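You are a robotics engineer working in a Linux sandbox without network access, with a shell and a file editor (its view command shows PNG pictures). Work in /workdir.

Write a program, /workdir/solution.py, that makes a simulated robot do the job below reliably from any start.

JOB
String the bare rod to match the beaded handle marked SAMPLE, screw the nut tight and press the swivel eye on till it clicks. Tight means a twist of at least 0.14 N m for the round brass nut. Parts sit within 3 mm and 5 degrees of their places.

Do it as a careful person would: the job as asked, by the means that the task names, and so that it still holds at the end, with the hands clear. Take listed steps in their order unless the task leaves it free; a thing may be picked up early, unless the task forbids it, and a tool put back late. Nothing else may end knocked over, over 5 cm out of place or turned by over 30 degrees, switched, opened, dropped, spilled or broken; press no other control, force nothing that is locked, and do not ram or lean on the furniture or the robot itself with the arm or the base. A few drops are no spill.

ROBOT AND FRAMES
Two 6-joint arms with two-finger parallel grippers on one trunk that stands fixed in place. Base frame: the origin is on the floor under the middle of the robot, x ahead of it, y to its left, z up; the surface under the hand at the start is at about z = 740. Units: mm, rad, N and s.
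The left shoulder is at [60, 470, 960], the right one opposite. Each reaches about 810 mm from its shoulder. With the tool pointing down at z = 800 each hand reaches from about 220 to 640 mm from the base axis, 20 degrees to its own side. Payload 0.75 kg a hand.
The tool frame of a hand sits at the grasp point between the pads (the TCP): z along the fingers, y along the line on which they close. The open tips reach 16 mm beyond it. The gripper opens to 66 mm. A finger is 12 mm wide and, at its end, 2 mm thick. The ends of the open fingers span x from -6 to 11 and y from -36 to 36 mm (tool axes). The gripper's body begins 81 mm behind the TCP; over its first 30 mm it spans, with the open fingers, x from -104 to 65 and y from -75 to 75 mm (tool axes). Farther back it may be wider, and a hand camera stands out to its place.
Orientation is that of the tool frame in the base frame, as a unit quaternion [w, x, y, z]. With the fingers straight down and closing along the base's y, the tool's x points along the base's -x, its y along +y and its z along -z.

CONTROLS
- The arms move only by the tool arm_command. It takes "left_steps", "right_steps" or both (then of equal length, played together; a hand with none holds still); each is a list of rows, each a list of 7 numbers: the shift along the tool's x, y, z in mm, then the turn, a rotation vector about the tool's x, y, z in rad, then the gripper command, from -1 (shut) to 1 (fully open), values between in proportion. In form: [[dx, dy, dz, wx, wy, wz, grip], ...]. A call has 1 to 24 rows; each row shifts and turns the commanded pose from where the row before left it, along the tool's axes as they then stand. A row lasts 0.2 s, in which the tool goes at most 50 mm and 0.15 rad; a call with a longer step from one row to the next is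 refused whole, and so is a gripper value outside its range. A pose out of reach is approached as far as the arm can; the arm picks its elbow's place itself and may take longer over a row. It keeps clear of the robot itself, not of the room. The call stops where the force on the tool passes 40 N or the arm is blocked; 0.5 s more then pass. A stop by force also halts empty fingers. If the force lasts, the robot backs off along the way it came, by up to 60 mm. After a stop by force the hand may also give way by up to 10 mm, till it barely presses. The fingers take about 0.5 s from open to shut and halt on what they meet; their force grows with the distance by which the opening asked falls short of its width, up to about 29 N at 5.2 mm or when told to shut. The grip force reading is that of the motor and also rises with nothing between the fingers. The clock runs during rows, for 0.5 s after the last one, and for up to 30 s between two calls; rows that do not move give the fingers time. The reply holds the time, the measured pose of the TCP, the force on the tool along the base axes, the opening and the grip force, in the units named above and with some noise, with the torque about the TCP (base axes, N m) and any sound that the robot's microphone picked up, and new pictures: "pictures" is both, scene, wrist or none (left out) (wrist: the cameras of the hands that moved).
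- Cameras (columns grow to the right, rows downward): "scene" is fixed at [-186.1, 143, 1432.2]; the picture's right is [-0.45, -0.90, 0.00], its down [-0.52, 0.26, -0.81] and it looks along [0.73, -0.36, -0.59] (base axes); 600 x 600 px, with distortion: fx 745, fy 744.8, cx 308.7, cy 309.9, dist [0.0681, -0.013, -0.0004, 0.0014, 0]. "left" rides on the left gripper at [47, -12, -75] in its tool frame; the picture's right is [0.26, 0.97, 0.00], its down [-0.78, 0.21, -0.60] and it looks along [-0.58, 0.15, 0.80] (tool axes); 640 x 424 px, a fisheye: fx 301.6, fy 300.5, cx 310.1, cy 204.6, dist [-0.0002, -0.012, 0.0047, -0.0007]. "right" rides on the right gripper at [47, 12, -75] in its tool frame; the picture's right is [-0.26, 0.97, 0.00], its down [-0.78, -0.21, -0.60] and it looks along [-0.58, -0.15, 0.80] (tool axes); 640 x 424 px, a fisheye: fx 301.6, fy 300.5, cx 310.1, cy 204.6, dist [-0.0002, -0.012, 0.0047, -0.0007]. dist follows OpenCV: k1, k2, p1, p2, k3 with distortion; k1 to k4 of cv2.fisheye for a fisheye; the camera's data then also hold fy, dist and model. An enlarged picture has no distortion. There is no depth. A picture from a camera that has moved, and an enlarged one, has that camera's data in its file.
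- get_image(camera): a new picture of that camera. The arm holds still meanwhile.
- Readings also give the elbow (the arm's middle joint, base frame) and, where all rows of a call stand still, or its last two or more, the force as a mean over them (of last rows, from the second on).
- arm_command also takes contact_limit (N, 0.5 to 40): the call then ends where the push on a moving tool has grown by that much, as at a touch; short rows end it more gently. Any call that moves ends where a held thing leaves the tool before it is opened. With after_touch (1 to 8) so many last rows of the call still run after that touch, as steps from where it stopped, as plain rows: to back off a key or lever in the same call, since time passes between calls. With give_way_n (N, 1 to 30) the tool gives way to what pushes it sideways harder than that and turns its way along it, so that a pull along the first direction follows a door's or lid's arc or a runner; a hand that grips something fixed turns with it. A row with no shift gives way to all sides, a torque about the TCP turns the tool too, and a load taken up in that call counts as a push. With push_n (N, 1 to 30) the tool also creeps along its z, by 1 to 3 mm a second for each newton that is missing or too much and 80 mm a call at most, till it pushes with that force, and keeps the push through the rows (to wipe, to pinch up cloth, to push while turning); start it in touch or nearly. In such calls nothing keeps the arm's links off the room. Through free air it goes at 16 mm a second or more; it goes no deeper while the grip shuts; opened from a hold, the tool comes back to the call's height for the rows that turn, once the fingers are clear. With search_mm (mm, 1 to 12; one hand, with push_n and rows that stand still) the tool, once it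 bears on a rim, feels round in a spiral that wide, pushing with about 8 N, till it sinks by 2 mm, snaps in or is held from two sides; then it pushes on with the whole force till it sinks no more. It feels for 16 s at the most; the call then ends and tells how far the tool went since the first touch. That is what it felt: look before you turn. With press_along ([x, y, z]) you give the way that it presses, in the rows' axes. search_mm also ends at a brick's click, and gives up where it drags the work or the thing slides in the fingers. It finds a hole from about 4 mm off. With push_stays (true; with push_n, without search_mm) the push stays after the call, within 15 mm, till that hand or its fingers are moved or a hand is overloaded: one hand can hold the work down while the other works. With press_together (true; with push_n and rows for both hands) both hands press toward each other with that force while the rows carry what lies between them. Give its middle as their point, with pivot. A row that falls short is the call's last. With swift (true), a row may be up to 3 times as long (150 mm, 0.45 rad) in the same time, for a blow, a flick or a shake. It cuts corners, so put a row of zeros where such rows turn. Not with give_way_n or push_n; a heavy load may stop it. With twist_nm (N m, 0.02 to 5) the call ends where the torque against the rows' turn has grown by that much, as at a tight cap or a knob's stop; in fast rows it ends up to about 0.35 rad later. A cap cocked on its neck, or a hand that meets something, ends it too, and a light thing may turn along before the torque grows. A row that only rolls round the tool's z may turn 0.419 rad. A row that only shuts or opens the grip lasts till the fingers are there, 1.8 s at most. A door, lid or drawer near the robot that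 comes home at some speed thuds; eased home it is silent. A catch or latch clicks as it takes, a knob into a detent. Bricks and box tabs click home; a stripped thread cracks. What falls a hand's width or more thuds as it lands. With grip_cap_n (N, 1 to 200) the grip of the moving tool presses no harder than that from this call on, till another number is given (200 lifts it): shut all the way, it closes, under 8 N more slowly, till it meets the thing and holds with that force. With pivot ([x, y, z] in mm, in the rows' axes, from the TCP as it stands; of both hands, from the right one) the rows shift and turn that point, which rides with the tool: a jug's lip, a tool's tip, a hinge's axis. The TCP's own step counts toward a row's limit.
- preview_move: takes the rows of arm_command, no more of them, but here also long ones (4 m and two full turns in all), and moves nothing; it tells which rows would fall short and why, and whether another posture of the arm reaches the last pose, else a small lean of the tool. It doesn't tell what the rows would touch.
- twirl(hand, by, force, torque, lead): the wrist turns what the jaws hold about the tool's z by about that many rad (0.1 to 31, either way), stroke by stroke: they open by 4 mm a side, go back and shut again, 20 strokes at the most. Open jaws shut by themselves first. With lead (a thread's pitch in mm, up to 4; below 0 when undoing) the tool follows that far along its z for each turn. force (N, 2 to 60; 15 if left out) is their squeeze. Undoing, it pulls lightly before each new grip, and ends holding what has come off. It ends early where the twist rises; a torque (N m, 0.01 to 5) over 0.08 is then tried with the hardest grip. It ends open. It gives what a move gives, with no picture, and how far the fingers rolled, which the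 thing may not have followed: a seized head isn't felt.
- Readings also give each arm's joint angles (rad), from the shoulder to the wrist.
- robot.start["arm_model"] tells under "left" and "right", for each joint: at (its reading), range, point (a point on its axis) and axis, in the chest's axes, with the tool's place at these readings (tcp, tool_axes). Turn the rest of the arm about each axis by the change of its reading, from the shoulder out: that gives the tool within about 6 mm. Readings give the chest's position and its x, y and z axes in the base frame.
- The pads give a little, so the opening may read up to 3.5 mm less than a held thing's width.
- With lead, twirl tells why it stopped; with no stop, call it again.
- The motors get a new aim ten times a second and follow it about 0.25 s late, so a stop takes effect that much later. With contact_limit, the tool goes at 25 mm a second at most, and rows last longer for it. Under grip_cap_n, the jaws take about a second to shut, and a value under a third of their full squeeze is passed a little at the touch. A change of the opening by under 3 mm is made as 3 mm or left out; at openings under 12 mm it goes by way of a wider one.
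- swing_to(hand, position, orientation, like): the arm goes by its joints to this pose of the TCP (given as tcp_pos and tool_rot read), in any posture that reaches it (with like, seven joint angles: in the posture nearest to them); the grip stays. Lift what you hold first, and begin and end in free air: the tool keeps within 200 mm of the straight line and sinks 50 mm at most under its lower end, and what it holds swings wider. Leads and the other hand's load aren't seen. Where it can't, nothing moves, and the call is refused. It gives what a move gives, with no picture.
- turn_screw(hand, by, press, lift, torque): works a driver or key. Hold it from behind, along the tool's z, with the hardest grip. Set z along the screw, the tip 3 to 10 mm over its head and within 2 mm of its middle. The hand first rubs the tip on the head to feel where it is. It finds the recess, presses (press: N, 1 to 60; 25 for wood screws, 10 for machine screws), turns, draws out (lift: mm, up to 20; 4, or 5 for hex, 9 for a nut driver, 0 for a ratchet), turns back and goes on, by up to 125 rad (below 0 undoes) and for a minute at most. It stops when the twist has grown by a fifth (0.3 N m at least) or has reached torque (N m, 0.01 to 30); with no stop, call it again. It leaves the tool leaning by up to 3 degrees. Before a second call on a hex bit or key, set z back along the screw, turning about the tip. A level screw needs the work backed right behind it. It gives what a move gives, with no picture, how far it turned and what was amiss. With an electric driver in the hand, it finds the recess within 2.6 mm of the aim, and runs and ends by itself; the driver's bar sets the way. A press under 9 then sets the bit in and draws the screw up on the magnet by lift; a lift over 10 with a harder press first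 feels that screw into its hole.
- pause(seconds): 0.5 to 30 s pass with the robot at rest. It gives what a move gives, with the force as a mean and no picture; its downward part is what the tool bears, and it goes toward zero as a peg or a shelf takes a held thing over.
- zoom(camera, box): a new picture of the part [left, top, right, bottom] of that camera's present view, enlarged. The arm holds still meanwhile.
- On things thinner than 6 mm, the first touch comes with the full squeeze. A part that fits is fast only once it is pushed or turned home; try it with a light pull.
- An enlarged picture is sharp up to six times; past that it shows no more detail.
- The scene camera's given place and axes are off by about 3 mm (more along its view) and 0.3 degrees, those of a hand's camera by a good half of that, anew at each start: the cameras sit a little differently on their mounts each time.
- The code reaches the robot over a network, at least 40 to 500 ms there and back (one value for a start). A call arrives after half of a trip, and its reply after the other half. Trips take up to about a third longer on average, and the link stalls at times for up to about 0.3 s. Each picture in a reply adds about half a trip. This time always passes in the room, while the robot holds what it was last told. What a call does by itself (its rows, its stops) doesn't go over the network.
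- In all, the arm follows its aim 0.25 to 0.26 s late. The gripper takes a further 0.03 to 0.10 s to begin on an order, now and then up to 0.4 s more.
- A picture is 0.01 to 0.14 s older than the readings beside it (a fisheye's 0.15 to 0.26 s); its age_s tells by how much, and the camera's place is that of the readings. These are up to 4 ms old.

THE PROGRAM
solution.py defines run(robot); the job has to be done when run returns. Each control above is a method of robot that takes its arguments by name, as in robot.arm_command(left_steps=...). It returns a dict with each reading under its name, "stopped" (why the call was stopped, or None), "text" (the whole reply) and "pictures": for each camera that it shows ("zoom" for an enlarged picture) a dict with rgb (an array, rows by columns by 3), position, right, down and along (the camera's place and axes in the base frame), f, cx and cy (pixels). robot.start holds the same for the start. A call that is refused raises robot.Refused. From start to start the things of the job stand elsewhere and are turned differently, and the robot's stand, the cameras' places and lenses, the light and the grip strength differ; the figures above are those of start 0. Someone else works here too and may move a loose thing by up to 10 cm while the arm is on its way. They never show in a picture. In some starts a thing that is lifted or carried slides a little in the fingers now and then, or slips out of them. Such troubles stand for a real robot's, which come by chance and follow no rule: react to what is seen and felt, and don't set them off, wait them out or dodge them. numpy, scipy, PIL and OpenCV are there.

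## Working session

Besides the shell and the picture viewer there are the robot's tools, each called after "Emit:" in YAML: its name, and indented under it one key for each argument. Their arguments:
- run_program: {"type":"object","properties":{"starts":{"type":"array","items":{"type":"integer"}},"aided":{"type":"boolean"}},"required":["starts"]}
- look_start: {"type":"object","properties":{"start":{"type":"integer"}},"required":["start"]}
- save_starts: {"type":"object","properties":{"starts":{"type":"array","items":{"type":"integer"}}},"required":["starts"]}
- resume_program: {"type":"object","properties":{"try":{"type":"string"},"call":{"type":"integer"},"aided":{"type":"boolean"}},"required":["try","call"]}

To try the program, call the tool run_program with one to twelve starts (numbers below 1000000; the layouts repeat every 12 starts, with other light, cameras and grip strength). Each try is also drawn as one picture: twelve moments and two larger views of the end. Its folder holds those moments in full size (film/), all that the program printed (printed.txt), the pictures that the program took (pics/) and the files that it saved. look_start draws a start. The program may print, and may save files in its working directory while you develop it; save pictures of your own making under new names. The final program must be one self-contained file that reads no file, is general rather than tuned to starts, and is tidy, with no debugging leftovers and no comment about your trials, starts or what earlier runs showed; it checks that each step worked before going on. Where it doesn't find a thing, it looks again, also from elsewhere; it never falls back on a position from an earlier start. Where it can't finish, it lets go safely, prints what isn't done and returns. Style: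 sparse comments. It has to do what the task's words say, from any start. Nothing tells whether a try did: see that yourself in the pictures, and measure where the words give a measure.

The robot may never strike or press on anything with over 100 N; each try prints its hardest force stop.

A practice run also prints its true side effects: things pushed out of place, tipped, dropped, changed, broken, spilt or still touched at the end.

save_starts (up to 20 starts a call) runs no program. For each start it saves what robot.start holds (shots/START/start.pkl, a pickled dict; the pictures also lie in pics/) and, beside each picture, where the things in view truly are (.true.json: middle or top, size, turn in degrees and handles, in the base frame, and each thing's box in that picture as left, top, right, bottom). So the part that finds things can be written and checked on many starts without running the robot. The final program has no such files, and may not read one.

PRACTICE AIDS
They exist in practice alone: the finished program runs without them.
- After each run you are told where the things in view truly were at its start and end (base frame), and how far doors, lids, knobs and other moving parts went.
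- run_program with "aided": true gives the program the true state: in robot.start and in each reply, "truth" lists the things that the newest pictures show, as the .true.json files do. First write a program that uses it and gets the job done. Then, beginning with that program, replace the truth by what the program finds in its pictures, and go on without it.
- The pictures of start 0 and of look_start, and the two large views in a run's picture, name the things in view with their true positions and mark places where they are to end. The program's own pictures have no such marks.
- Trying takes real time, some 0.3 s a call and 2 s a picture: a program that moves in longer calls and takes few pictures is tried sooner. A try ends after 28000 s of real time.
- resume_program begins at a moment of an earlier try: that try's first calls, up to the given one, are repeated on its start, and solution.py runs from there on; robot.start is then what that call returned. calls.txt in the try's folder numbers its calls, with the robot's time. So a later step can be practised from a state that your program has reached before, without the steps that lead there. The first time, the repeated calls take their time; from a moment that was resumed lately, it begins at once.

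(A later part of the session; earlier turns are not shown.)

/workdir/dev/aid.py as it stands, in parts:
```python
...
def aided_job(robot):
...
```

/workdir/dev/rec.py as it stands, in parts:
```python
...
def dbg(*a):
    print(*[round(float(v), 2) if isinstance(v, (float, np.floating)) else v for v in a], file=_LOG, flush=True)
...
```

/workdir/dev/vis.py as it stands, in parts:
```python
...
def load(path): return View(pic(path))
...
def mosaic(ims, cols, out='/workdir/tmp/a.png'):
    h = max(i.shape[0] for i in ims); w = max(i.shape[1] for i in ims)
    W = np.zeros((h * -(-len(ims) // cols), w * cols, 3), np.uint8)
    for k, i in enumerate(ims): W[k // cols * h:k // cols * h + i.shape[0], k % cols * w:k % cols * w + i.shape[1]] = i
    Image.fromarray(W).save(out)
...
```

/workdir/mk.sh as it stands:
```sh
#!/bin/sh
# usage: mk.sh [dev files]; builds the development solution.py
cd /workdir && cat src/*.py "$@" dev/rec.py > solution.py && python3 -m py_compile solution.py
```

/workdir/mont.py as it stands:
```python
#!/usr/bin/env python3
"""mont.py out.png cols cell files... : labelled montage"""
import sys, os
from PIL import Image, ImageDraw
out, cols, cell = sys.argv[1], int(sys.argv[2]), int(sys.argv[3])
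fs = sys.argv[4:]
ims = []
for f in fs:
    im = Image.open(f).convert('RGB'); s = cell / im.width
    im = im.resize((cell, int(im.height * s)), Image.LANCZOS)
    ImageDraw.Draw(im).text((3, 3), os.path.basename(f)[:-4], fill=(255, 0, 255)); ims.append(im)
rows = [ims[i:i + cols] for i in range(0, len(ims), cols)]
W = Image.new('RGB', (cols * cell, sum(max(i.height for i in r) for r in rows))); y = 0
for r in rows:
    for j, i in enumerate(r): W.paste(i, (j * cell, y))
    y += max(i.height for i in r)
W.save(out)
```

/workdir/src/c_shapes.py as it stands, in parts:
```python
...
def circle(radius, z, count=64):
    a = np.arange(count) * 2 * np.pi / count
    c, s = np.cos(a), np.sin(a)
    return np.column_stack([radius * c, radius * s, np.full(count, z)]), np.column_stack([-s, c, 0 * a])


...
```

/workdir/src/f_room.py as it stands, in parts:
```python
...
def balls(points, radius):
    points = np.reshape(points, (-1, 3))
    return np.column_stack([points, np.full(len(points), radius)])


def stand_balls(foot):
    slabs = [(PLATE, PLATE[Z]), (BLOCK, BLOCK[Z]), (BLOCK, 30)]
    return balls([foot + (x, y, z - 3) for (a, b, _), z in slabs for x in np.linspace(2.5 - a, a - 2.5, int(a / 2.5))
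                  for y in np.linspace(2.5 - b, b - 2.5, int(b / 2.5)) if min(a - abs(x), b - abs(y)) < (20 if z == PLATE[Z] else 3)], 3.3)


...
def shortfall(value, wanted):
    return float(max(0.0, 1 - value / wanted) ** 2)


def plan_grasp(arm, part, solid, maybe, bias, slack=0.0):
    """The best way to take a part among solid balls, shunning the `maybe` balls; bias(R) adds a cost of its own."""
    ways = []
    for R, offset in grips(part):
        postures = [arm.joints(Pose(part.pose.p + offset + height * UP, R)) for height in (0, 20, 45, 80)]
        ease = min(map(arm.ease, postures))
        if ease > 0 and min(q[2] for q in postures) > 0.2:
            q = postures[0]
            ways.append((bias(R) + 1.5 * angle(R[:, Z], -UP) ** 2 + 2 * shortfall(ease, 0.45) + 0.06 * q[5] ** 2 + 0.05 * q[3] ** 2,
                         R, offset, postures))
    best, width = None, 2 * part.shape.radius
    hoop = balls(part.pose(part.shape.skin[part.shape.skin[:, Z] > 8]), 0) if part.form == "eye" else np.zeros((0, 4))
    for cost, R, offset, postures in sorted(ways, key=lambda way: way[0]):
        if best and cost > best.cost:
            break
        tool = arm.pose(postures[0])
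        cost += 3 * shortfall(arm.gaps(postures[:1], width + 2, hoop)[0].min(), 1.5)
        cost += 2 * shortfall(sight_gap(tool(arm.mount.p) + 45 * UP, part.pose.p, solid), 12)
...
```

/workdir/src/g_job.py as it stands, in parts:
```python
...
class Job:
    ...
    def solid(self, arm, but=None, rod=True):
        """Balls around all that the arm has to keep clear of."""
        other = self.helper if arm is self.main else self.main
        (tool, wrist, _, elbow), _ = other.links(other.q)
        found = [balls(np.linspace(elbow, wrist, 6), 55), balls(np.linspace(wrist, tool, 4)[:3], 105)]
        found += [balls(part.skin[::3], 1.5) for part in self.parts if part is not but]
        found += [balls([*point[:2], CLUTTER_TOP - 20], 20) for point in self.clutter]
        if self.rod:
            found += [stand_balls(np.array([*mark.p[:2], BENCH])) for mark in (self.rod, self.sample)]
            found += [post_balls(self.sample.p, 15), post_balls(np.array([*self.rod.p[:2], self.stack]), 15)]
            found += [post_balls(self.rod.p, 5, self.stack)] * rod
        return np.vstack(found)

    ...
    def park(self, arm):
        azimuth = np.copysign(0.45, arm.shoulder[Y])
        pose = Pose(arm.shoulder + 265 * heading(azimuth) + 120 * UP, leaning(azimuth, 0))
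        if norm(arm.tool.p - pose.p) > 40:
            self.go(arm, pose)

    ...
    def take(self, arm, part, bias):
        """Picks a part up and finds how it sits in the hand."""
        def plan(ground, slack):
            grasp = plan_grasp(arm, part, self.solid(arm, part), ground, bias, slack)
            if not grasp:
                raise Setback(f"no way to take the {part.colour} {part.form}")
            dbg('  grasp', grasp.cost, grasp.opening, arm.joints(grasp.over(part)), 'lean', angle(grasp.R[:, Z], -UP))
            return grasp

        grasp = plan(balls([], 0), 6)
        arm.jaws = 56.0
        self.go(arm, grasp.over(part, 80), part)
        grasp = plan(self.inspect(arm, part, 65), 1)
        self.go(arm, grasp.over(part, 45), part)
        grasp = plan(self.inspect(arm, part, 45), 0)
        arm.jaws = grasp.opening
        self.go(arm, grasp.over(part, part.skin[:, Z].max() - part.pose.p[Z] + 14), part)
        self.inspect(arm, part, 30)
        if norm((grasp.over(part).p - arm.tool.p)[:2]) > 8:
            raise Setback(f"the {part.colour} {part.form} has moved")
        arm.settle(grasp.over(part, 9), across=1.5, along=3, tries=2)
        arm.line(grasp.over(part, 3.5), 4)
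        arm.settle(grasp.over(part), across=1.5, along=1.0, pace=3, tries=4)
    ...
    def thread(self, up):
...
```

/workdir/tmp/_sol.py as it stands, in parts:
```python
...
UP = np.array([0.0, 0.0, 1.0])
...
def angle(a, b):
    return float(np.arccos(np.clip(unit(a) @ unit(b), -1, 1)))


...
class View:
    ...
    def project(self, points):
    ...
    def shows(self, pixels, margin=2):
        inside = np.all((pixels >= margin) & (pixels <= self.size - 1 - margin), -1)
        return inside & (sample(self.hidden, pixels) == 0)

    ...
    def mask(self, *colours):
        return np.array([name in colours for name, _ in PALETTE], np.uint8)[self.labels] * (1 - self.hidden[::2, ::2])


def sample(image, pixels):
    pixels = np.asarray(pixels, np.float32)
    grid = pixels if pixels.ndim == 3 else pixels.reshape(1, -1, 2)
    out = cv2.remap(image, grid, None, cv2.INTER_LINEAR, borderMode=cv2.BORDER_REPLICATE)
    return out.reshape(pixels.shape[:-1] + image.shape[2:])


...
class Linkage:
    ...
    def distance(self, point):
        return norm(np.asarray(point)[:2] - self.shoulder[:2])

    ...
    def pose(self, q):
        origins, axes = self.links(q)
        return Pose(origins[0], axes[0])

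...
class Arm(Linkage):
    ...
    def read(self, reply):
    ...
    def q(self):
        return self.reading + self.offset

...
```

Emit:
run_program:
  starts: [0]
  aided: true

```text
start 0: the program crashed; ended at 55 s after 29 calls; force stops 0; side effects: none; picture: runs/009_start0/film.png
truly, at the start (base frame, mm): brass end cup middle [644.0, -267.0, 746.0], turned -97.0 degrees; brown bead middle [392.0, -328.0, 749.0], turned 155.0 degrees; cream spacer middle [551.0, -338.0, 744.0], turned 40.0 degrees; black bead middle [630.0, -212.0, 749.0], turned 133.0 degrees; teal spacer middle [294.0, -385.0, 744.0], turned -106.0 degrees; long red bead middle [591.0, -464.0, 763.0], turned -78.0 degrees; teal spacer middle [259.0, -187.0, 744.0], turned -104.0 degrees; black bead middle [536.0, -635.0, 749.0], turned -150.0 degrees; cream spacer middle [516.0, -129.0, 752.0], turned -31.0 degrees; brown bead middle [444.0, -400.0, 757.0], turned -37.0 degrees; brass end cup middle [455.0, -525.0, 754.0], turned 90.0 degrees; round brass nut middle [574.0, -259.0, 744.0], turned -22.0 degrees; swivel eye middle [573.0, 78.0, 746.0], turned 134.0 degrees; bare handle rod middle [465.0, -270.0, 860.0], turned -90.0 degrees; letter e type block middle [445.0, 143.0, 764.0], turned -90.0 degrees; letter m type block middle [445.0, 195.0, 764.0], turned -90.0 degrees
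truly, at the end (base frame, mm): brass end cup middle [647.0, -267.0, 746.0], turned -89.0 degrees; brown bead middle [392.0, -328.0, 749.0], turned 155.0 degrees; cream spacer middle [551.0, -338.0, 744.0], turned 40.0 degrees; black bead middle [630.0, -212.0, 749.0], turned 133.0 degrees; teal spacer middle [294.0, -385.0, 744.0], turned -106.0 degrees; long red bead middle [591.0, -464.0, 763.0], turned -78.0 degrees; teal spacer middle [259.0, -187.0, 744.0], turned -104.0 degrees; black bead middle [536.0, -635.0, 749.0], turned -150.0 degrees; cream spacer middle [516.0, -129.0, 752.0], turned -31.0 degrees; brown bead middle [444.0, -400.0, 757.0], turned -37.0 degrees; brass end cup middle [455.0, -525.0, 754.0], turned 90.0 degrees; round brass nut middle [574.0, -259.0, 744.0], turned -22.0 degrees; swivel eye middle [573.0, 78.0, 746.0], turned 134.0 degrees; finished sample handle middle [650.0, -355.0, 875.0], turned -90.0 degrees; bare handle rod middle [465.0, -270.0, 860.0], turned -90.0 degrees; yellow bead middle [469.0, -132.0, 757.0], turned 88.0 degrees
Traceback (most recent call last):
  File "solution.py", line 1261, in run
    try: _run(REC)
         ~~~~^^^^^
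  File "solution.py", line 1227, in run
    J.take(a, part, lambda R: angle(R[:, 2], -part.axis) ** 2)
    ~~~~~~^^^^^^^^^^^^^^^^^^^^^^^^^^^^^^^^^^^^^^^^^^^^^^^^^^^^
  File "solution.py", line 1107, in take
    arm.line(grasp.over(part, 45), 9)
    ~~~~~~~~^^^^^^^^^^^^^^^^^^^^^^^^^
  File "solution.py", line 763, in line
    self.follow(postures, **options)
    ~~~~~~~~~~~^^^^^^^^^^^^^^^^^^^^^
  File "solution.py", line 753, in follow
    self.send(aims + aims[-1:] * rest, **options)
    ~~~~~~~~~^^^^^^^^^^^^^^^^^^^^^^^^^^^^^^^^^^^^
  File "solution.py", line 735, in send
    raise Setback(f"the {self.name} arm was stopped: {reply['stopped'] or 'out of reach'}")
<run_path>.Setback: the right arm was stopped: stopped in row 7 (right hand): the held thing left the tool; the commanded pose is now the measured one
```

```bash
cd /workdir && cat $(ls -d runs/* | tail -1)/trace.txt | cut -c1-170 | head -120
```

```text
camera right [ 2.59  2.6  -2.16] 0.89
camera left [-3.45 -0.1   1.31] 0.91
  tip 9 0.75 [ 466.04 -271.77  970.99] [ 1.04 -1.77 -1.01] [-0.01  0.02  1.  ]
   calib [ 0.13 -0.07 -0.04  0.42  0.01  0.05] [-0.2   0.2   0.25] [ 465.09 -270.09  971.89] [ 465.09 -270.09  971.89]
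camera right [ 2.9   2.3  -2.64] 0.86
  tip 12 0.74 [ 464.65 -269.85  972.67] [-0.44  0.24  0.78] [-0.01  0.01  1.  ]
   calib [ 0.11  0.01 -0.01  0.33 -0.16  0.29] [-0.18  0.16 -0.03] [ 465.08 -270.07  972.01] [ 465.09 -270.    972.05]
camera right [ 2.87  2.29 -2.63] 0.86
== brass cup [ 644. -267.  746.] 19.1
  grasp 3.51 40.0 [ 0.38  1.3   0.57 -0.13  1.11 -2.45] lean 0.2
  inspect 15 brass cup 0.64 [ 642.61 -265.18  743.77] [-1.39  1.82 -2.23] 10.11
   calib [ 0.11  0.01 -0.01  0.33 -0.16  0.29] [-0.18  0.16 -0.03] [ 642.61 -265.18  743.77]
  grasp 3.56 33.0 [ 0.37  1.32  0.53 -0.12  1.12  0.85] lean 0.21
  inspect 19 brass cup 0.81 [ 642.06 -266.15  747.09] [-0.55 -0.97  3.32] 0.82
   calib [-0.12 -0.1  -0.06  0.97 -0.28  2.13] [-0.3  -0.44 -0.44] [ 642.56 -266.17  747.4 ]
  grasp 3.62 40.0 [ 0.37  1.33  0.5  -0.13  1.15  0.68] lean 0.2
  inspect 21 brass cup 0.89 [ 642.74 -265.93  747.36] [ 0.17  0.24 -0.05] 0.2
   calib [-0.13 -0.14 -0.09  1.01 -0.33  2.19] [-0.42 -0.54 -0.68] [ 642.88 -265.9   747.47]
   settle [-0.1   0.95 -0.04]
   settle [-0.08 -0.03  1.52]
   settle [-0.18 -0.03  1.14]
   settle [-0.96 -0.12 -1.37]
   settle [-0.96 -0.12 -1.47]
  closed 28 22.5 [ 3.53  0.36 10.87]
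  # 29 arm_command stopped in row 7 (right hand): the held thing left the tool; the commanded pose is now the measured one
Traceback (most recent call last):
  File "solution.py", line 1261, in run
    try: _run(REC)
         ~~~~^^^^^
  File "solution.py", line 1227, in run
    J.take(a, part, lambda R: angle(R[:, 2], -part.axis) ** 2)
    ~~~~~~^^^^^^^^^^^^^^^^^^^^^^^^^^^^^^^^^^^^^^^^^^^^^^^^^^^^
  File "solution.py", line 1107, in take
    arm.line(grasp.over(part, 45), 9)
    ~~~~~~~~^^^^^^^^^^^^^^^^^^^^^^^^^
  File "solution.py", line 763, in line
    self.follow(postures, **options)
    ~~~~~~~~~~~^^^^^^^^^^^^^^^^^^^^^
  File "solution.py", line 753, in follow
    self.send(aims + aims[-1:] * rest, **options)
    ~~~~~~~~~^^^^^^^^^^^^^^^^^^^^^^^^^^^^^^^^^^^^
  File "solution.py", line 735, in send
    raise Setback(f"the {self.name} arm was stopped: {reply['stopped'] or 'out of reach'}")
<run_path>.Setback: the right arm was stopped: stopped in row 7 (right hand): the held thing left the tool; the commanded pose is now the measured one

real 37.9 cpu 6.69
```

```bash
cd /workdir && d=runs/009_start0; ls $d/pics $d/film | tr '\n' ' '; tail -5 $d/calls.txt | cut -c1-300; python3 mont.py tmp/a.png 3 500 $(ls $d/pics/*zoom.png | tail -3) $(ls $d/film/*.png | tail -3); python3 - <<'EOF'
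import pickle
for n,name,kw,r in pickle.load(open('/workdir/runs/009_start0/log.pkl','rb'))[-3:]: print(n,r['t'],r['right_tcp_pos'],r['right_opening'],r['right_gripper_force'],r['right_wrist_force'])
EOF
```

```text
runs/009_start0/film: 00_0s.png 01_7s.png 02_12s.png 03_19s.png 04_25s.png 05_34s.png 06_34s.png 07_39s.png 08_45s.png 09_50s.png 10_55s.png 11_55s.png  runs/009_start0/pics: 000_left.json 000_left.png 000_right.json 000_right.png 000_scene.json 000_scene.png 008_scene.json 008_scene.png 010_zoom.json 010_zoom.png 011_zoom.json 011_zoom.png 014_zoom.json 014_zoom.png 015_zoom.json 015_zoom.png 018_zoom.json 018_zoom.png 024_zoom.json 024_zoom.png 027_zoom.json 027_zoom.png 25 49.5 s arm_command
26 50.5 s arm_command
27 51.5 s arm_command
28 52.6 s arm_command
29 55.0 s arm_command
27 51.5 [643.8, -267.4, 758.5] 40.0 0.1 [-9.9, -3.8, 1.6]
28 52.6 [643.7, -267.5, 758.1] 22.5 29.1 [-14.5, -5.8, 2.4]
29 55.0 [646.1, -266.5, 809.7] 0.0 22.8 [-14.2, -4.9, -0.3]
```

View /workdir/tmp/a.png

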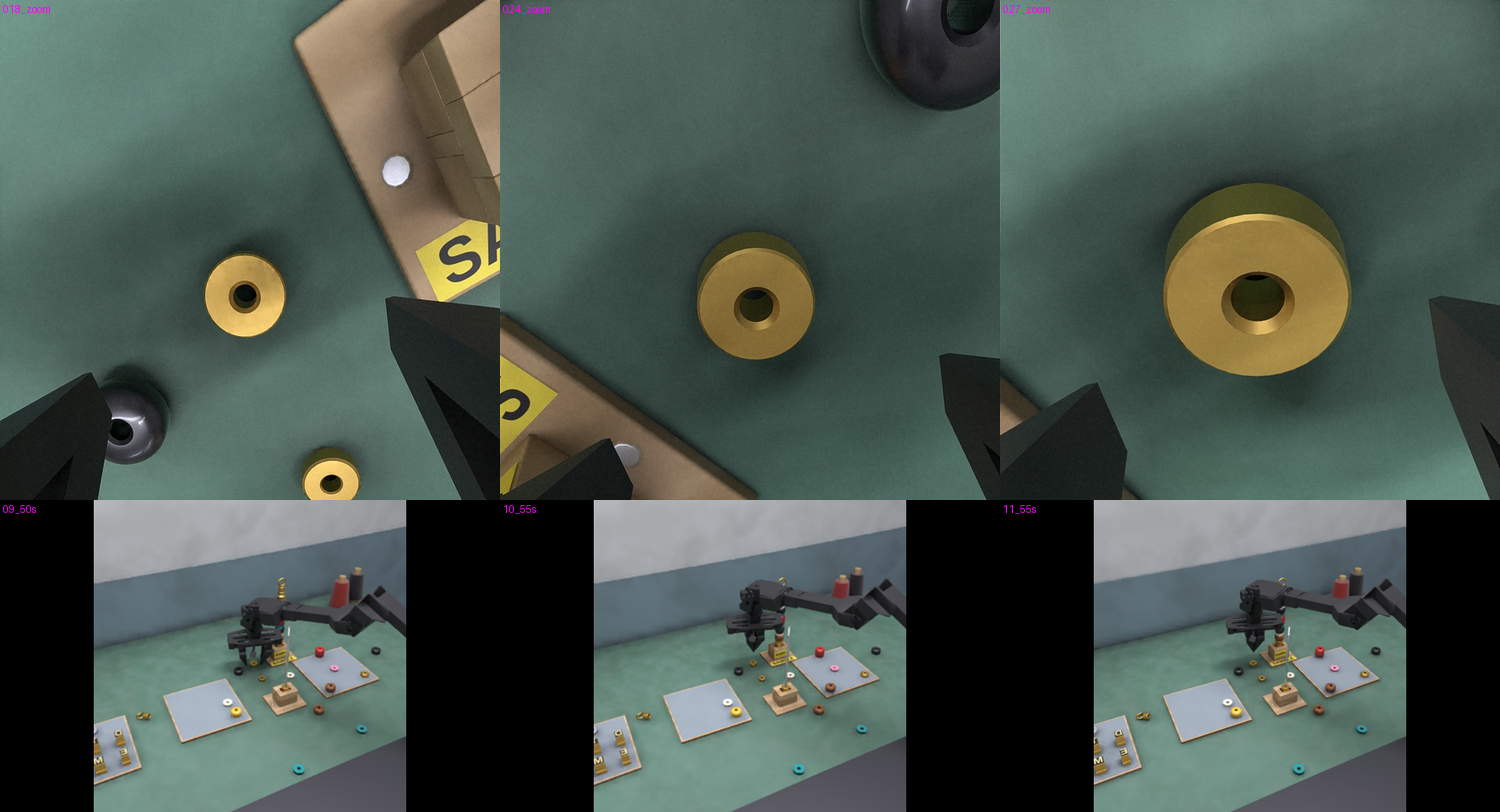

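```bash
cd /workdir && cat > tmp/t13.py <<'EOF'
import sys; sys.path.insert(0,'dev')
from vis import *
V=[load(f'shots/{k}/pics/000_scene.png') for k in range(12)]
xs=np.arange(60,260,2.);zs=np.arange(730,960,2.); S=np.zeros((len(zs),len(xs)))
for v in V:
    g=v.mask('bench').astype(np.float32); b=v.mask('black','board').astype(np.float32)
    for y in np.arange(-400,400,25.):
        P=np.stack(np.broadcast_arrays(xs[None],y,zs[:,None]),-1); a,c=v.project(P+[5,0,0]),v.project(P-[5,0,0])
        S+=sample(g,a/2)*sample(b,c/2)*v.shows(c)*v.shows(a)
i,j=np.unravel_index(S.argmax(),S.shape); print(xs[j],zs[i],S.max())
ims=[]
for k in (1,6,8,10):
    v=V[k]; im=cv2.resize((255*(v.rgb/255.)**.6).astype('uint8'),None,fx=1.3,fy=1.3)
    for y in range(-700,701,100):
        for x,z,c in ((xs[j],zs[i],(255,0,255)),(200,740,(255,255,0)),(800,740,(255,0,0))): cv2.circle(im,tuple((v.project([x,y,z])*1.3).astype(int).tolist()),3,c,-1)
    ims.append(im)
mosaic(ims,2)
EOF
python3 tmp/t13.py
```

```text
178.0 832.0 173.44921875
```

View /workdir/tmp/a.png

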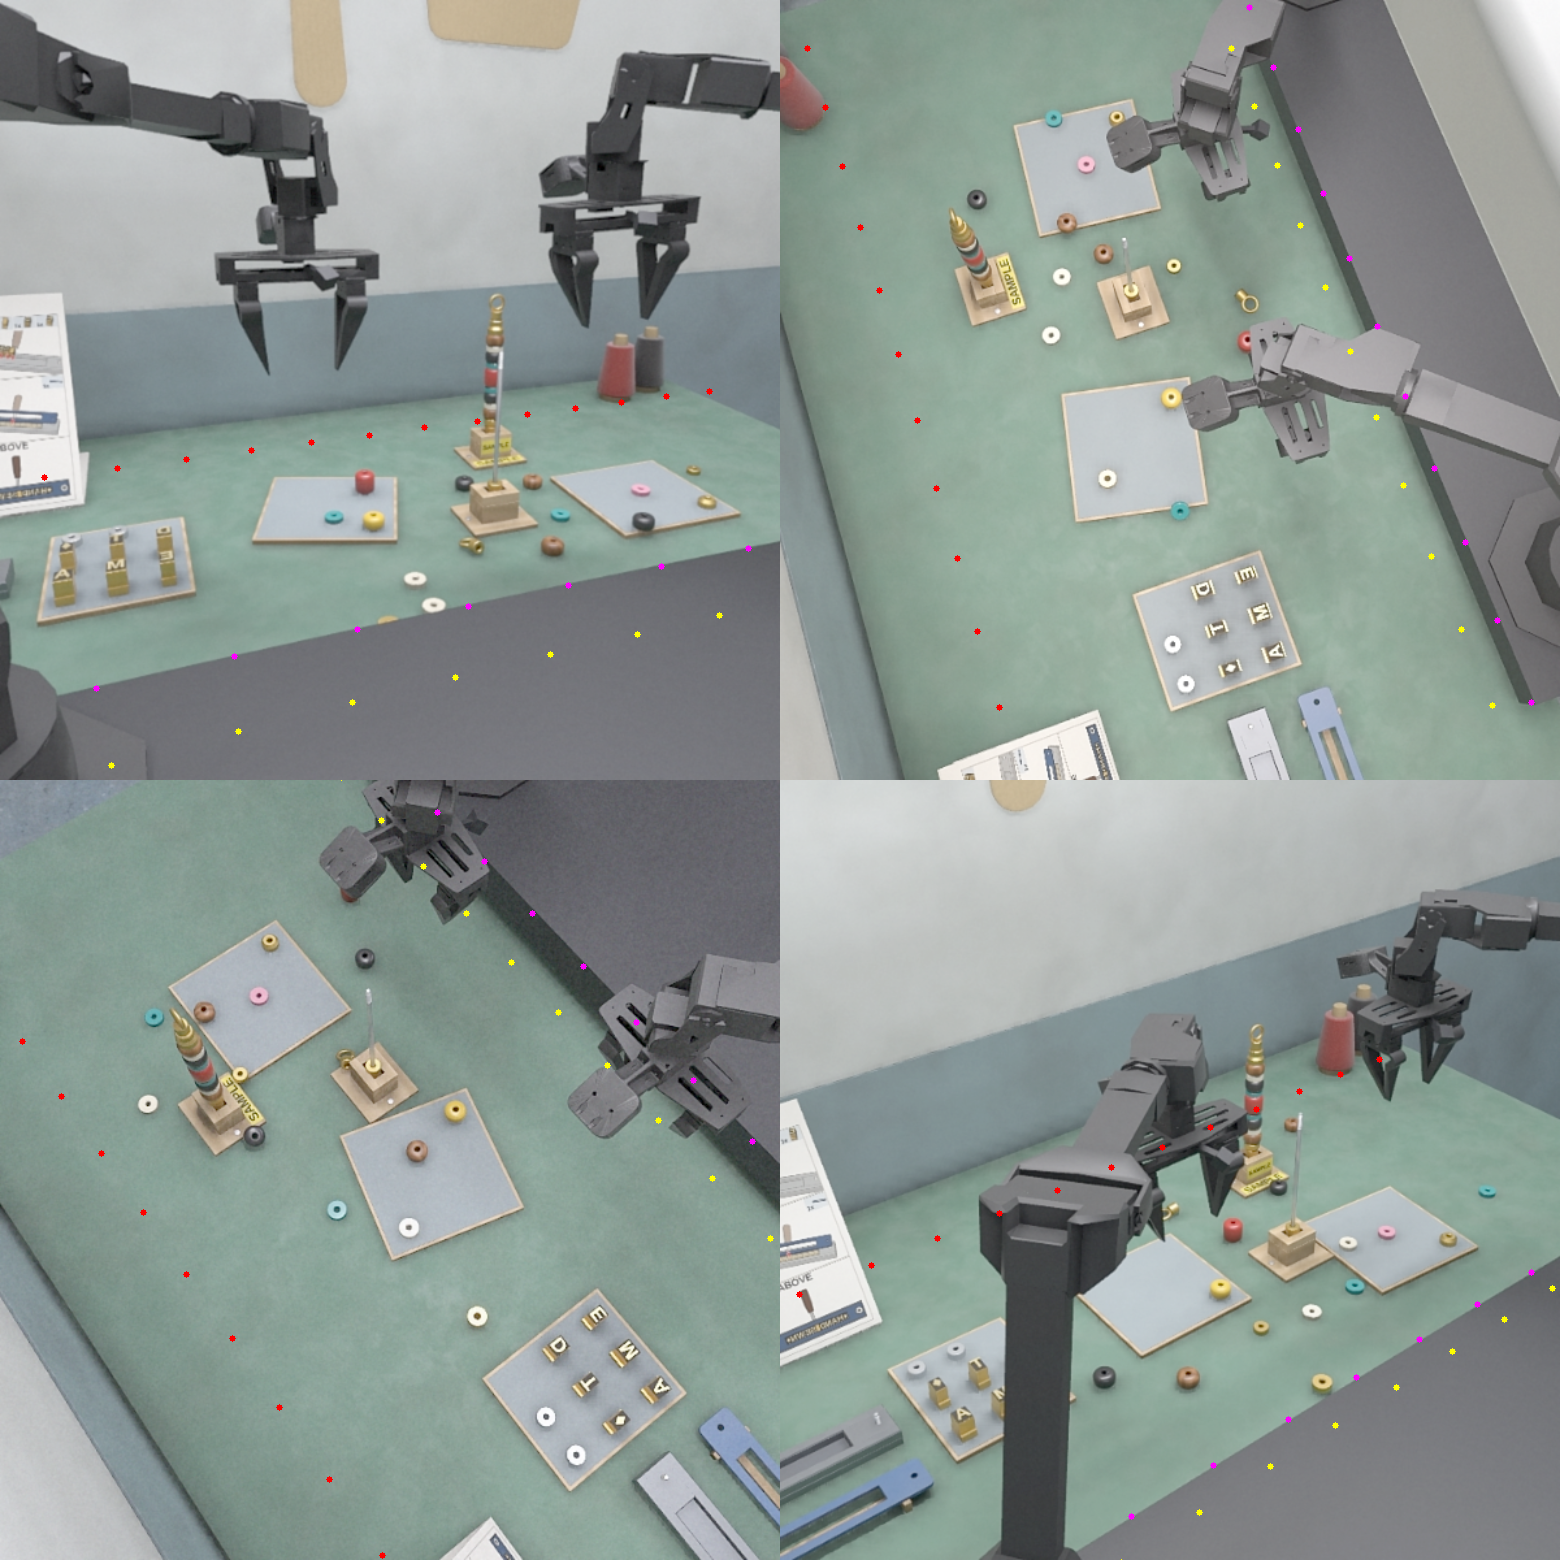

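```bash
cd /workdir && python3 - <<'EOF'
s=open('src/f_room.py').read()
s=s.replace('''def stand_balls(foot):''','''DECK_EDGE = np.array([180.0, 0.0, 833.0])
DECK = np.vstack([balls([DECK_EDGE + (-0.8 * r, y, -0.8 * r - down) for y in np.arange(-600, 601, 1.2 * r)], r) for r, down in ((10, 0), (30, 25))])


def stand_balls(foot):''')
s=s.replace('''def plan_grasp(arm, part, solid, maybe, bias, slack=0.0):''','''def plan_grasp(arm, part, solid, maybe, bias, slack=0.0, near=None):''')
s=s.replace('''            ways.append((bias(R) + 1.5 * angle(R[:, Z], -UP) ** 2 + 2 * shortfall(ease, 0.45) + 0.06 * q[5] ** 2 + 0.05 * q[3] ** 2,
                         R, offset, postures))''','''            cost = bias(R) + 1.5 * angle(R[:, Z], -UP) ** 2 + 2 * shortfall(ease, 0.45) + 0.06 * q[5] ** 2 + 0.05 * q[3] ** 2
            ways.append((cost + (0 if near is None else 0.3 * abs(q - near)[[3, 5]].sum()), R, offset, postures))''')
open('src/f_room.py','w').write(s)
s=open('src/g_job.py').read()
s=s.replace("found = [balls(np.linspace(elbow","found = [DECK, balls(np.linspace(elbow")
s=s.replace("def plan(ground, slack):","def plan(ground, slack, near=None):").replace("ground, bias, slack)","ground, bias, slack, near)")
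s=s.replace("part, 65), 1)","part, 65), 1, arm.q)").replace("part, 45), 0)","part, 45), 0, arm.q)")
open('src/g_job.py','w').write(s)
EOF
cat > dev/e6.py <<'EOF'
def run(robot):
    J = aided_job(robot); a = J.main
    for colour, form, up in [('brass', 'cup', 1), ('brown', 'bead', 0), ('cream', 'spacer', 0), ('black', 'bead', 0)]:
      for k in range(3):
        part = min([p for p in J.parts if (p.colour, p.form) == (colour, form) and up * p.pose.z[2] >= 0], key=lambda p: a.distance(p.pose.p))
        dbg('==', colour, form, part.pose.p, robot.t)
        try:
            J.take(a, part, lambda R: angle(R[:, 2], -part.axis) ** 2)
            J.thread(np.sign((a.tool @ a.load.pose).z[2])); break
        except Setback as e:
            dbg('SETBACK', e)
            if a.load and a.opening < 8: a.load = None; part.mark = None; J.parts.append(part)
            elif a.load: raise
    J.park(a)
EOF
./mk.sh dev/aid.py dev/e6.py
```

```text
(no output)
```

Emit:
run_program:
  starts: [0]
  aided: true

```text
start 0: the program ran to its end; ended at 176 s after 126 calls; force stops 0; side effects: none; picture: runs/010_start0/film.png
truly, at the start (base frame, mm): brass end cup middle [644.0, -267.0, 746.0], turned -97.0 degrees; brown bead middle [392.0, -328.0, 749.0], turned 155.0 degrees; cream spacer middle [551.0, -338.0, 744.0], turned 40.0 degrees; black bead middle [630.0, -212.0, 749.0], turned 133.0 degrees; teal spacer middle [294.0, -385.0, 744.0], turned -106.0 degrees; long red bead middle [591.0, -464.0, 763.0], turned -78.0 degrees; teal spacer middle [259.0, -187.0, 744.0], turned -104.0 degrees; black bead middle [536.0, -635.0, 749.0], turned -150.0 degrees; cream spacer middle [516.0, -129.0, 752.0], turned -31.0 degrees; brown bead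 middle [444.0, -400.0, 757.0], turned -37.0 degrees; brass end cup middle [455.0, -525.0, 754.0], turned 90.0 degrees; round brass nut middle [574.0, -259.0, 744.0], turned -22.0 degrees; swivel eye middle [573.0, 78.0, 746.0], turned 134.0 degrees; bare handle rod middle [465.0, -270.0, 860.0], turned -90.0 degrees; letter e type block middle [445.0, 143.0, 764.0], turned -90.0 degrees; letter m type block middle [445.0, 195.0, 764.0], turned -90.0 degrees
truly, at the end (base frame, mm): brass end cup middle [465.0, -270.0, 801.0], turned 38.0 degrees; brown bead middle [465.0, -270.0, 816.0], turned 179.0 degrees; cream spacer middle [465.0, -270.0, 829.0], turned 31.0 degrees; black bead middle [630.0, -212.0, 749.0], turned 133.0 degrees; teal spacer middle [294.0, -385.0, 744.0], turned -106.0 degrees; long red bead middle [591.0, -464.0, 763.0], turned -78.0 degrees; teal spacer middle [259.0, -187.0, 744.0], turned -104.0 degrees; black bead middle [465.0, -270.0, 842.0], turned -112.0 degrees; cream spacer middle [516.0, -129.0, 752.0], turned -31.0 degrees; brown bead middle [444.0, -400.0, 757.0], turned -37.0 degrees; brass end cup middle [455.0, -525.0, 754.0], turned 90.0 degrees; round brass nut middle [574.0, -259.0, 744.0], turned -22.0 degrees; swivel eye middle [573.0, 78.0, 746.0], turned 134.0 degrees; blue clamp frame middle [415.0, 450.0, 756.0], turned -90.0 degrees; frame rest middle [415.0, 450.0, 747.0], turned -90.0 degrees; pink spacer middle [515.0, -465.0, 752.0], turned 90.0 degrees
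```

```bash
cd /workdir && cat $(ls -d runs/* | tail -1)/trace.txt | grep -v calib | cut -c1-170 | tail -n +7 | head -130
```

```text
== brass cup [ 644. -267.  746.] 19.0
  grasp 3.47 40.0 [ 0.38  1.3   0.58 -0.13  1.11 -2.45] lean 0.2
  inspect 15 brass cup 0.64 [ 641.97 -265.32  744.07] [-2.03  1.68 -1.93] 9.89
  grasp 3.74 40.0 [ 0.38  1.29  0.6  -0.13  1.08 -2.27] lean 0.2
  inspect 17 brass cup 0.75 [ 643.46 -266.01  747.71] [ 1.49 -0.7   3.64] 0.68
  grasp 4.04 33.0 [ 0.38  1.31  0.55 -0.13  1.13 -2.45] lean 0.2
  inspect 19 brass cup 0.89 [ 644.08 -265.44  747.44] [-0.11  0.38 -0.18] 0.32
   settle [-0.05 -0.67 -0.92]
   settle [-1.43 -0.78 -0.83]
   settle [ 0.44 -0.2  -0.47]
  closed 24 22.5 [ 2.92 -0.08 11.57]
  load 26 0.93 22.5 [ 2.78 -0.1  11.34] [-0.14 -0.1  -0.24] 0.16 [ 0.2   0.   -0.98]
  load 29 0.94 22.5 [ 2.75 -0.51 11.2 ] [-0.03 -0.41 -0.14] 0.17 [ 0.2   0.   -0.98]
  tip 29 0.92 [ 464.12 -269.57  972.55] [-0.59  0.58  0.72] [-0. -0.  1.]
  load 31 0.92 22.5 [ 2.68 -0.28 11.13] [-0.07  0.22 -0.07] 0.13 [ 0.2   0.   -0.98]
  tip 31 0.89 [ 464.75 -269.55  972.39] [0.04 0.15 0.47] [-0.01 -0.    1.  ]
   settle [-0.65 -0.58  1.01]
   settle [-0.8  -0.39  0.12]
   settle [-0.57 -0.1  -1.47]
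  down -2 [ 0.72  0.55 -0.11] [0.7 0.9 2.2]
  down -7 [-0.31  0.13 -0.89] [ 2.2 -0.2  3.8]
  down -14 [0.66 1.13 0.93] [-0.7 -0.3  2.1]
  down -34.0 [-0.08  0.89 -0.67] [-0.9 -0.9  3.3]
  load 40 0.73 22.5 [ 2.61 -0.49 11.14] [-0.06 -0.21  0.01] 0.22 [ 0.2   0.   -0.98]
  tip through 0.76 [-0.01 -0.12  0.23]
== brown bead [ 392. -328.  749.] 65.5
  grasp 0.56 43.6 [0.4  0.67 1.85 0.   0.63 0.4 ] lean 0.0
  inspect 45 brown bead 0.8 [ 392.4  -327.54  749.36] [0.4  0.46 0.36] 2.07
  grasp 0.52 43.6 [0.4  0.66 1.85 0.   0.63 0.4 ] lean 0.0
  inspect 47 brown bead 0.77 [ 391.23 -327.6   749.74] [-0.3   0.25  0.52] 1.18
  grasp 0.47 43.6 [0.4  0.66 1.86 0.   0.62 0.4 ] lean 0.0
  inspect 49 brown bead 0.91 [ 390.69 -327.62  750.03] [-0.25  0.15  0.59] 0.69
   settle [ 0.96 -0.4   0.34]
   settle [1.37 0.04 0.08]
  closed 53 26.7 [ 5.37 -0.04  9.08]
  load 55 0.92 26.7 [ 5.48 -0.35  9.35] [ 0.12 -0.35  0.27] 0.19 [-0.01  0.   -1.  ]
  load 57 0.93 26.7 [ 5.48 -0.34  9.53] [0.   0.02 0.18] 0.21 [-0.01 -0.   -1.  ]
  tip 57 0.83 [ 465.81 -270.32  971.61] [ 1.04 -0.7  -0.33] [ 0. -0.  1.]
  load 59 0.91 26.7 [ 5.57 -0.33  9.53] [ 0.09  0.   -0.  ] 0.05 [-0.01 -0.   -1.  ]
  tip 59 0.81 [ 465.14 -270.58  971.89] [-0.24 -0.49  0.  ] [ 0. -0.  1.]
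   settle [-0.36  0.17 -0.  ]
  down -2 [ 0.48  0.19 -0.1 ] [0.4 1.  3.4]
  down -7 [-0.25  0.06 -0.01] [1.4 1.3 4.5]
  down -14 [ 0.21 -0.01  0.46] [1.1 1.2 3.3]
  down -40.24 [-0.24  0.15  0.81] [0.9 1.3 4. ]
  load 66 0.77 26.7 [ 5.41 -0.33  9.61] [-0.16  0.01  0.08] 0.17 [-0.01 -0.   -1.  ]
  tip through 0.66 [ 0.44  0.6  -0.55]
  # 67 arm_command heard: thud
== cream spacer [ 551. -338.  744.] 100.1
  grasp 0.29 41.0 [ 0.27  1.02  1.13  0.    1.   -0.26] lean 0.0
  inspect 71 cream spacer 0.78 [ 549.99 -337.88  743.15] [-1.01  0.12 -0.85] 0.44
  grasp 0.34 41.0 [ 0.27  1.02  1.13  0.    0.99 -0.26] lean 0.0
  inspect 73 cream spacer 0.84 [ 550.48 -337.47  743.73] [0.13 0.3  0.19] 0.12
  grasp 0.34 41.0 [ 0.27  1.02  1.13  0.    1.   -0.26] lean 0.0
  inspect 75 cream spacer 0.88 [ 550.7  -337.19  743.47] [ 0.18  0.26 -0.32] 0.17
   settle [-0.77  0.92  0.52]
   settle [ 0.94  0.78 -0.06]
  closed 79 23.7 [ 5.21 -0.21 13.34]
  load 81 0.88 23.7 [ 5.42 -0.29 13.35] [ 0.21 -0.29  0.01] 0.27 [-0.01 -0.   -1.  ]
  load 83 0.81 23.7 [ 5.48 -0.26 13.3 ] [ 0.07  0.02 -0.05] 0.07 [-0.01 -0.   -1.  ]
  tip 83 0.84 [ 464.67 -270.26  971.7 ] [-0.48  0.22 -0.16] [ 0. -0.  1.]
  load 85 0.8 23.7 [ 5.61 -0.41 13.38] [ 0.12 -0.15  0.07] 0.16 [-0.01 -0.   -1.  ]
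  tip 85 0.82 [ 464.9  -270.31  972.1 ] [ 0.14 -0.05  0.18] [ 0. -0.  1.]
   settle [-0.32  0.3  -1.45]
  down -2 [ 0.21 -0.75 -0.76] [10.4  5.5  0.6]
  down -7 [-0.58 -1.24 -0.43] [2.3 1.2 3. ]
  down -14 [ 0.08 -0.87  0.5 ] [1.3 0.  3.1]
  down -30.0 [-0.57 -0.94  1.05] [0.4 0.8 3.4]
  load 92 0.74 23.7 [ 5.28 -0.49 13.17] [-0.32 -0.08 -0.2 ] 0.14 [-0.01 -0.   -1.  ]
  tip through 0.61 [ 0.67 -0.44 -0.45]
== black bead [ 536. -635.  749.] 133.3
  grasp 0.01 43.6 [-0.33  1.    1.16  0.    0.98 -0.07] lean 0.0
  inspect 97 black bead 0.84 [ 537.42 -635.31  747.27] [ 1.42 -0.31 -1.73] 1.8
  grasp 0.02 43.6 [-0.33  1.01  1.15  0.    0.98 -0.07] lean 0.0
  inspect 99 black bead 0.76 [ 536.59 -634.83  748.86] [-0.73  0.    1.31] 1.03
  grasp 0.01 43.6 [-0.33  1.    1.16  0.    0.98 -0.07] lean 0.0
  inspect 101 black bead 0.79 [ 536.33 -634.81  749.07] [-0.16 -0.25  0.23] 0.62
   settle [ 0.9  -0.5   1.16]
   settle [0.99 1.34 0.57]
   settle [0.73 1.42 0.16]
   settle [ 0.59  1.36 -0.03]
  closed 107 26.7 [ 4.22 -1.45  8.97]
  load 109 0.66 26.5 [ 3.34 -0.33  9.2 ] [-0.88 -0.33  0.23] 4.21 [-0.04 -0.04 -1.  ]
  load 111 0.82 26.5 [ 3.98 -0.28  7.95] [ 0.64  0.05 -1.25] 3.68 [-0.    0.01 -1.  ]
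  tip 111 0.78 [ 464.49 -270.28  972.49] [-0.42  0.03  0.51] [0. 0. 1.]
  load 113 0.91 26.5 [ 4.1  -0.22  7.94] [ 0.12  0.06 -0.02] 0.14 [-0.01  0.01 -1.  ]
  tip 113 0.83 [ 464.81 -270.23  972.44] [0.15 0.05 0.37] [0.01 0.   1.  ]
   settle [-0.65 -0.99  0.45]
   settle [ 1.69  0.39 -0.41]
   settle [-0.05 -0.48 -0.99]
  down -2 [-0.69 -0.85  0.94] [8.5 4.6 1.1]
  down -7 [ 0.02 -0.53  0.52] [0.5 0.1 3.6]
  down -14 [-0.4  -0.12 -0.07] [ 1.1 -0.4  3.7]
  down -40.24 [-1.08 -0.33 -0.44] [0.8 0.2 3.6]
  load 122 0.47 26.5 [ 2.59 -0.66 10.08] [-1.51 -0.43  2.14] 2.4 [ 0.03  0.02 -1.  ]
  tip through 0.71 [ 0.31 -0.18 -0.61]
real 189.74 cpu 12.1
```

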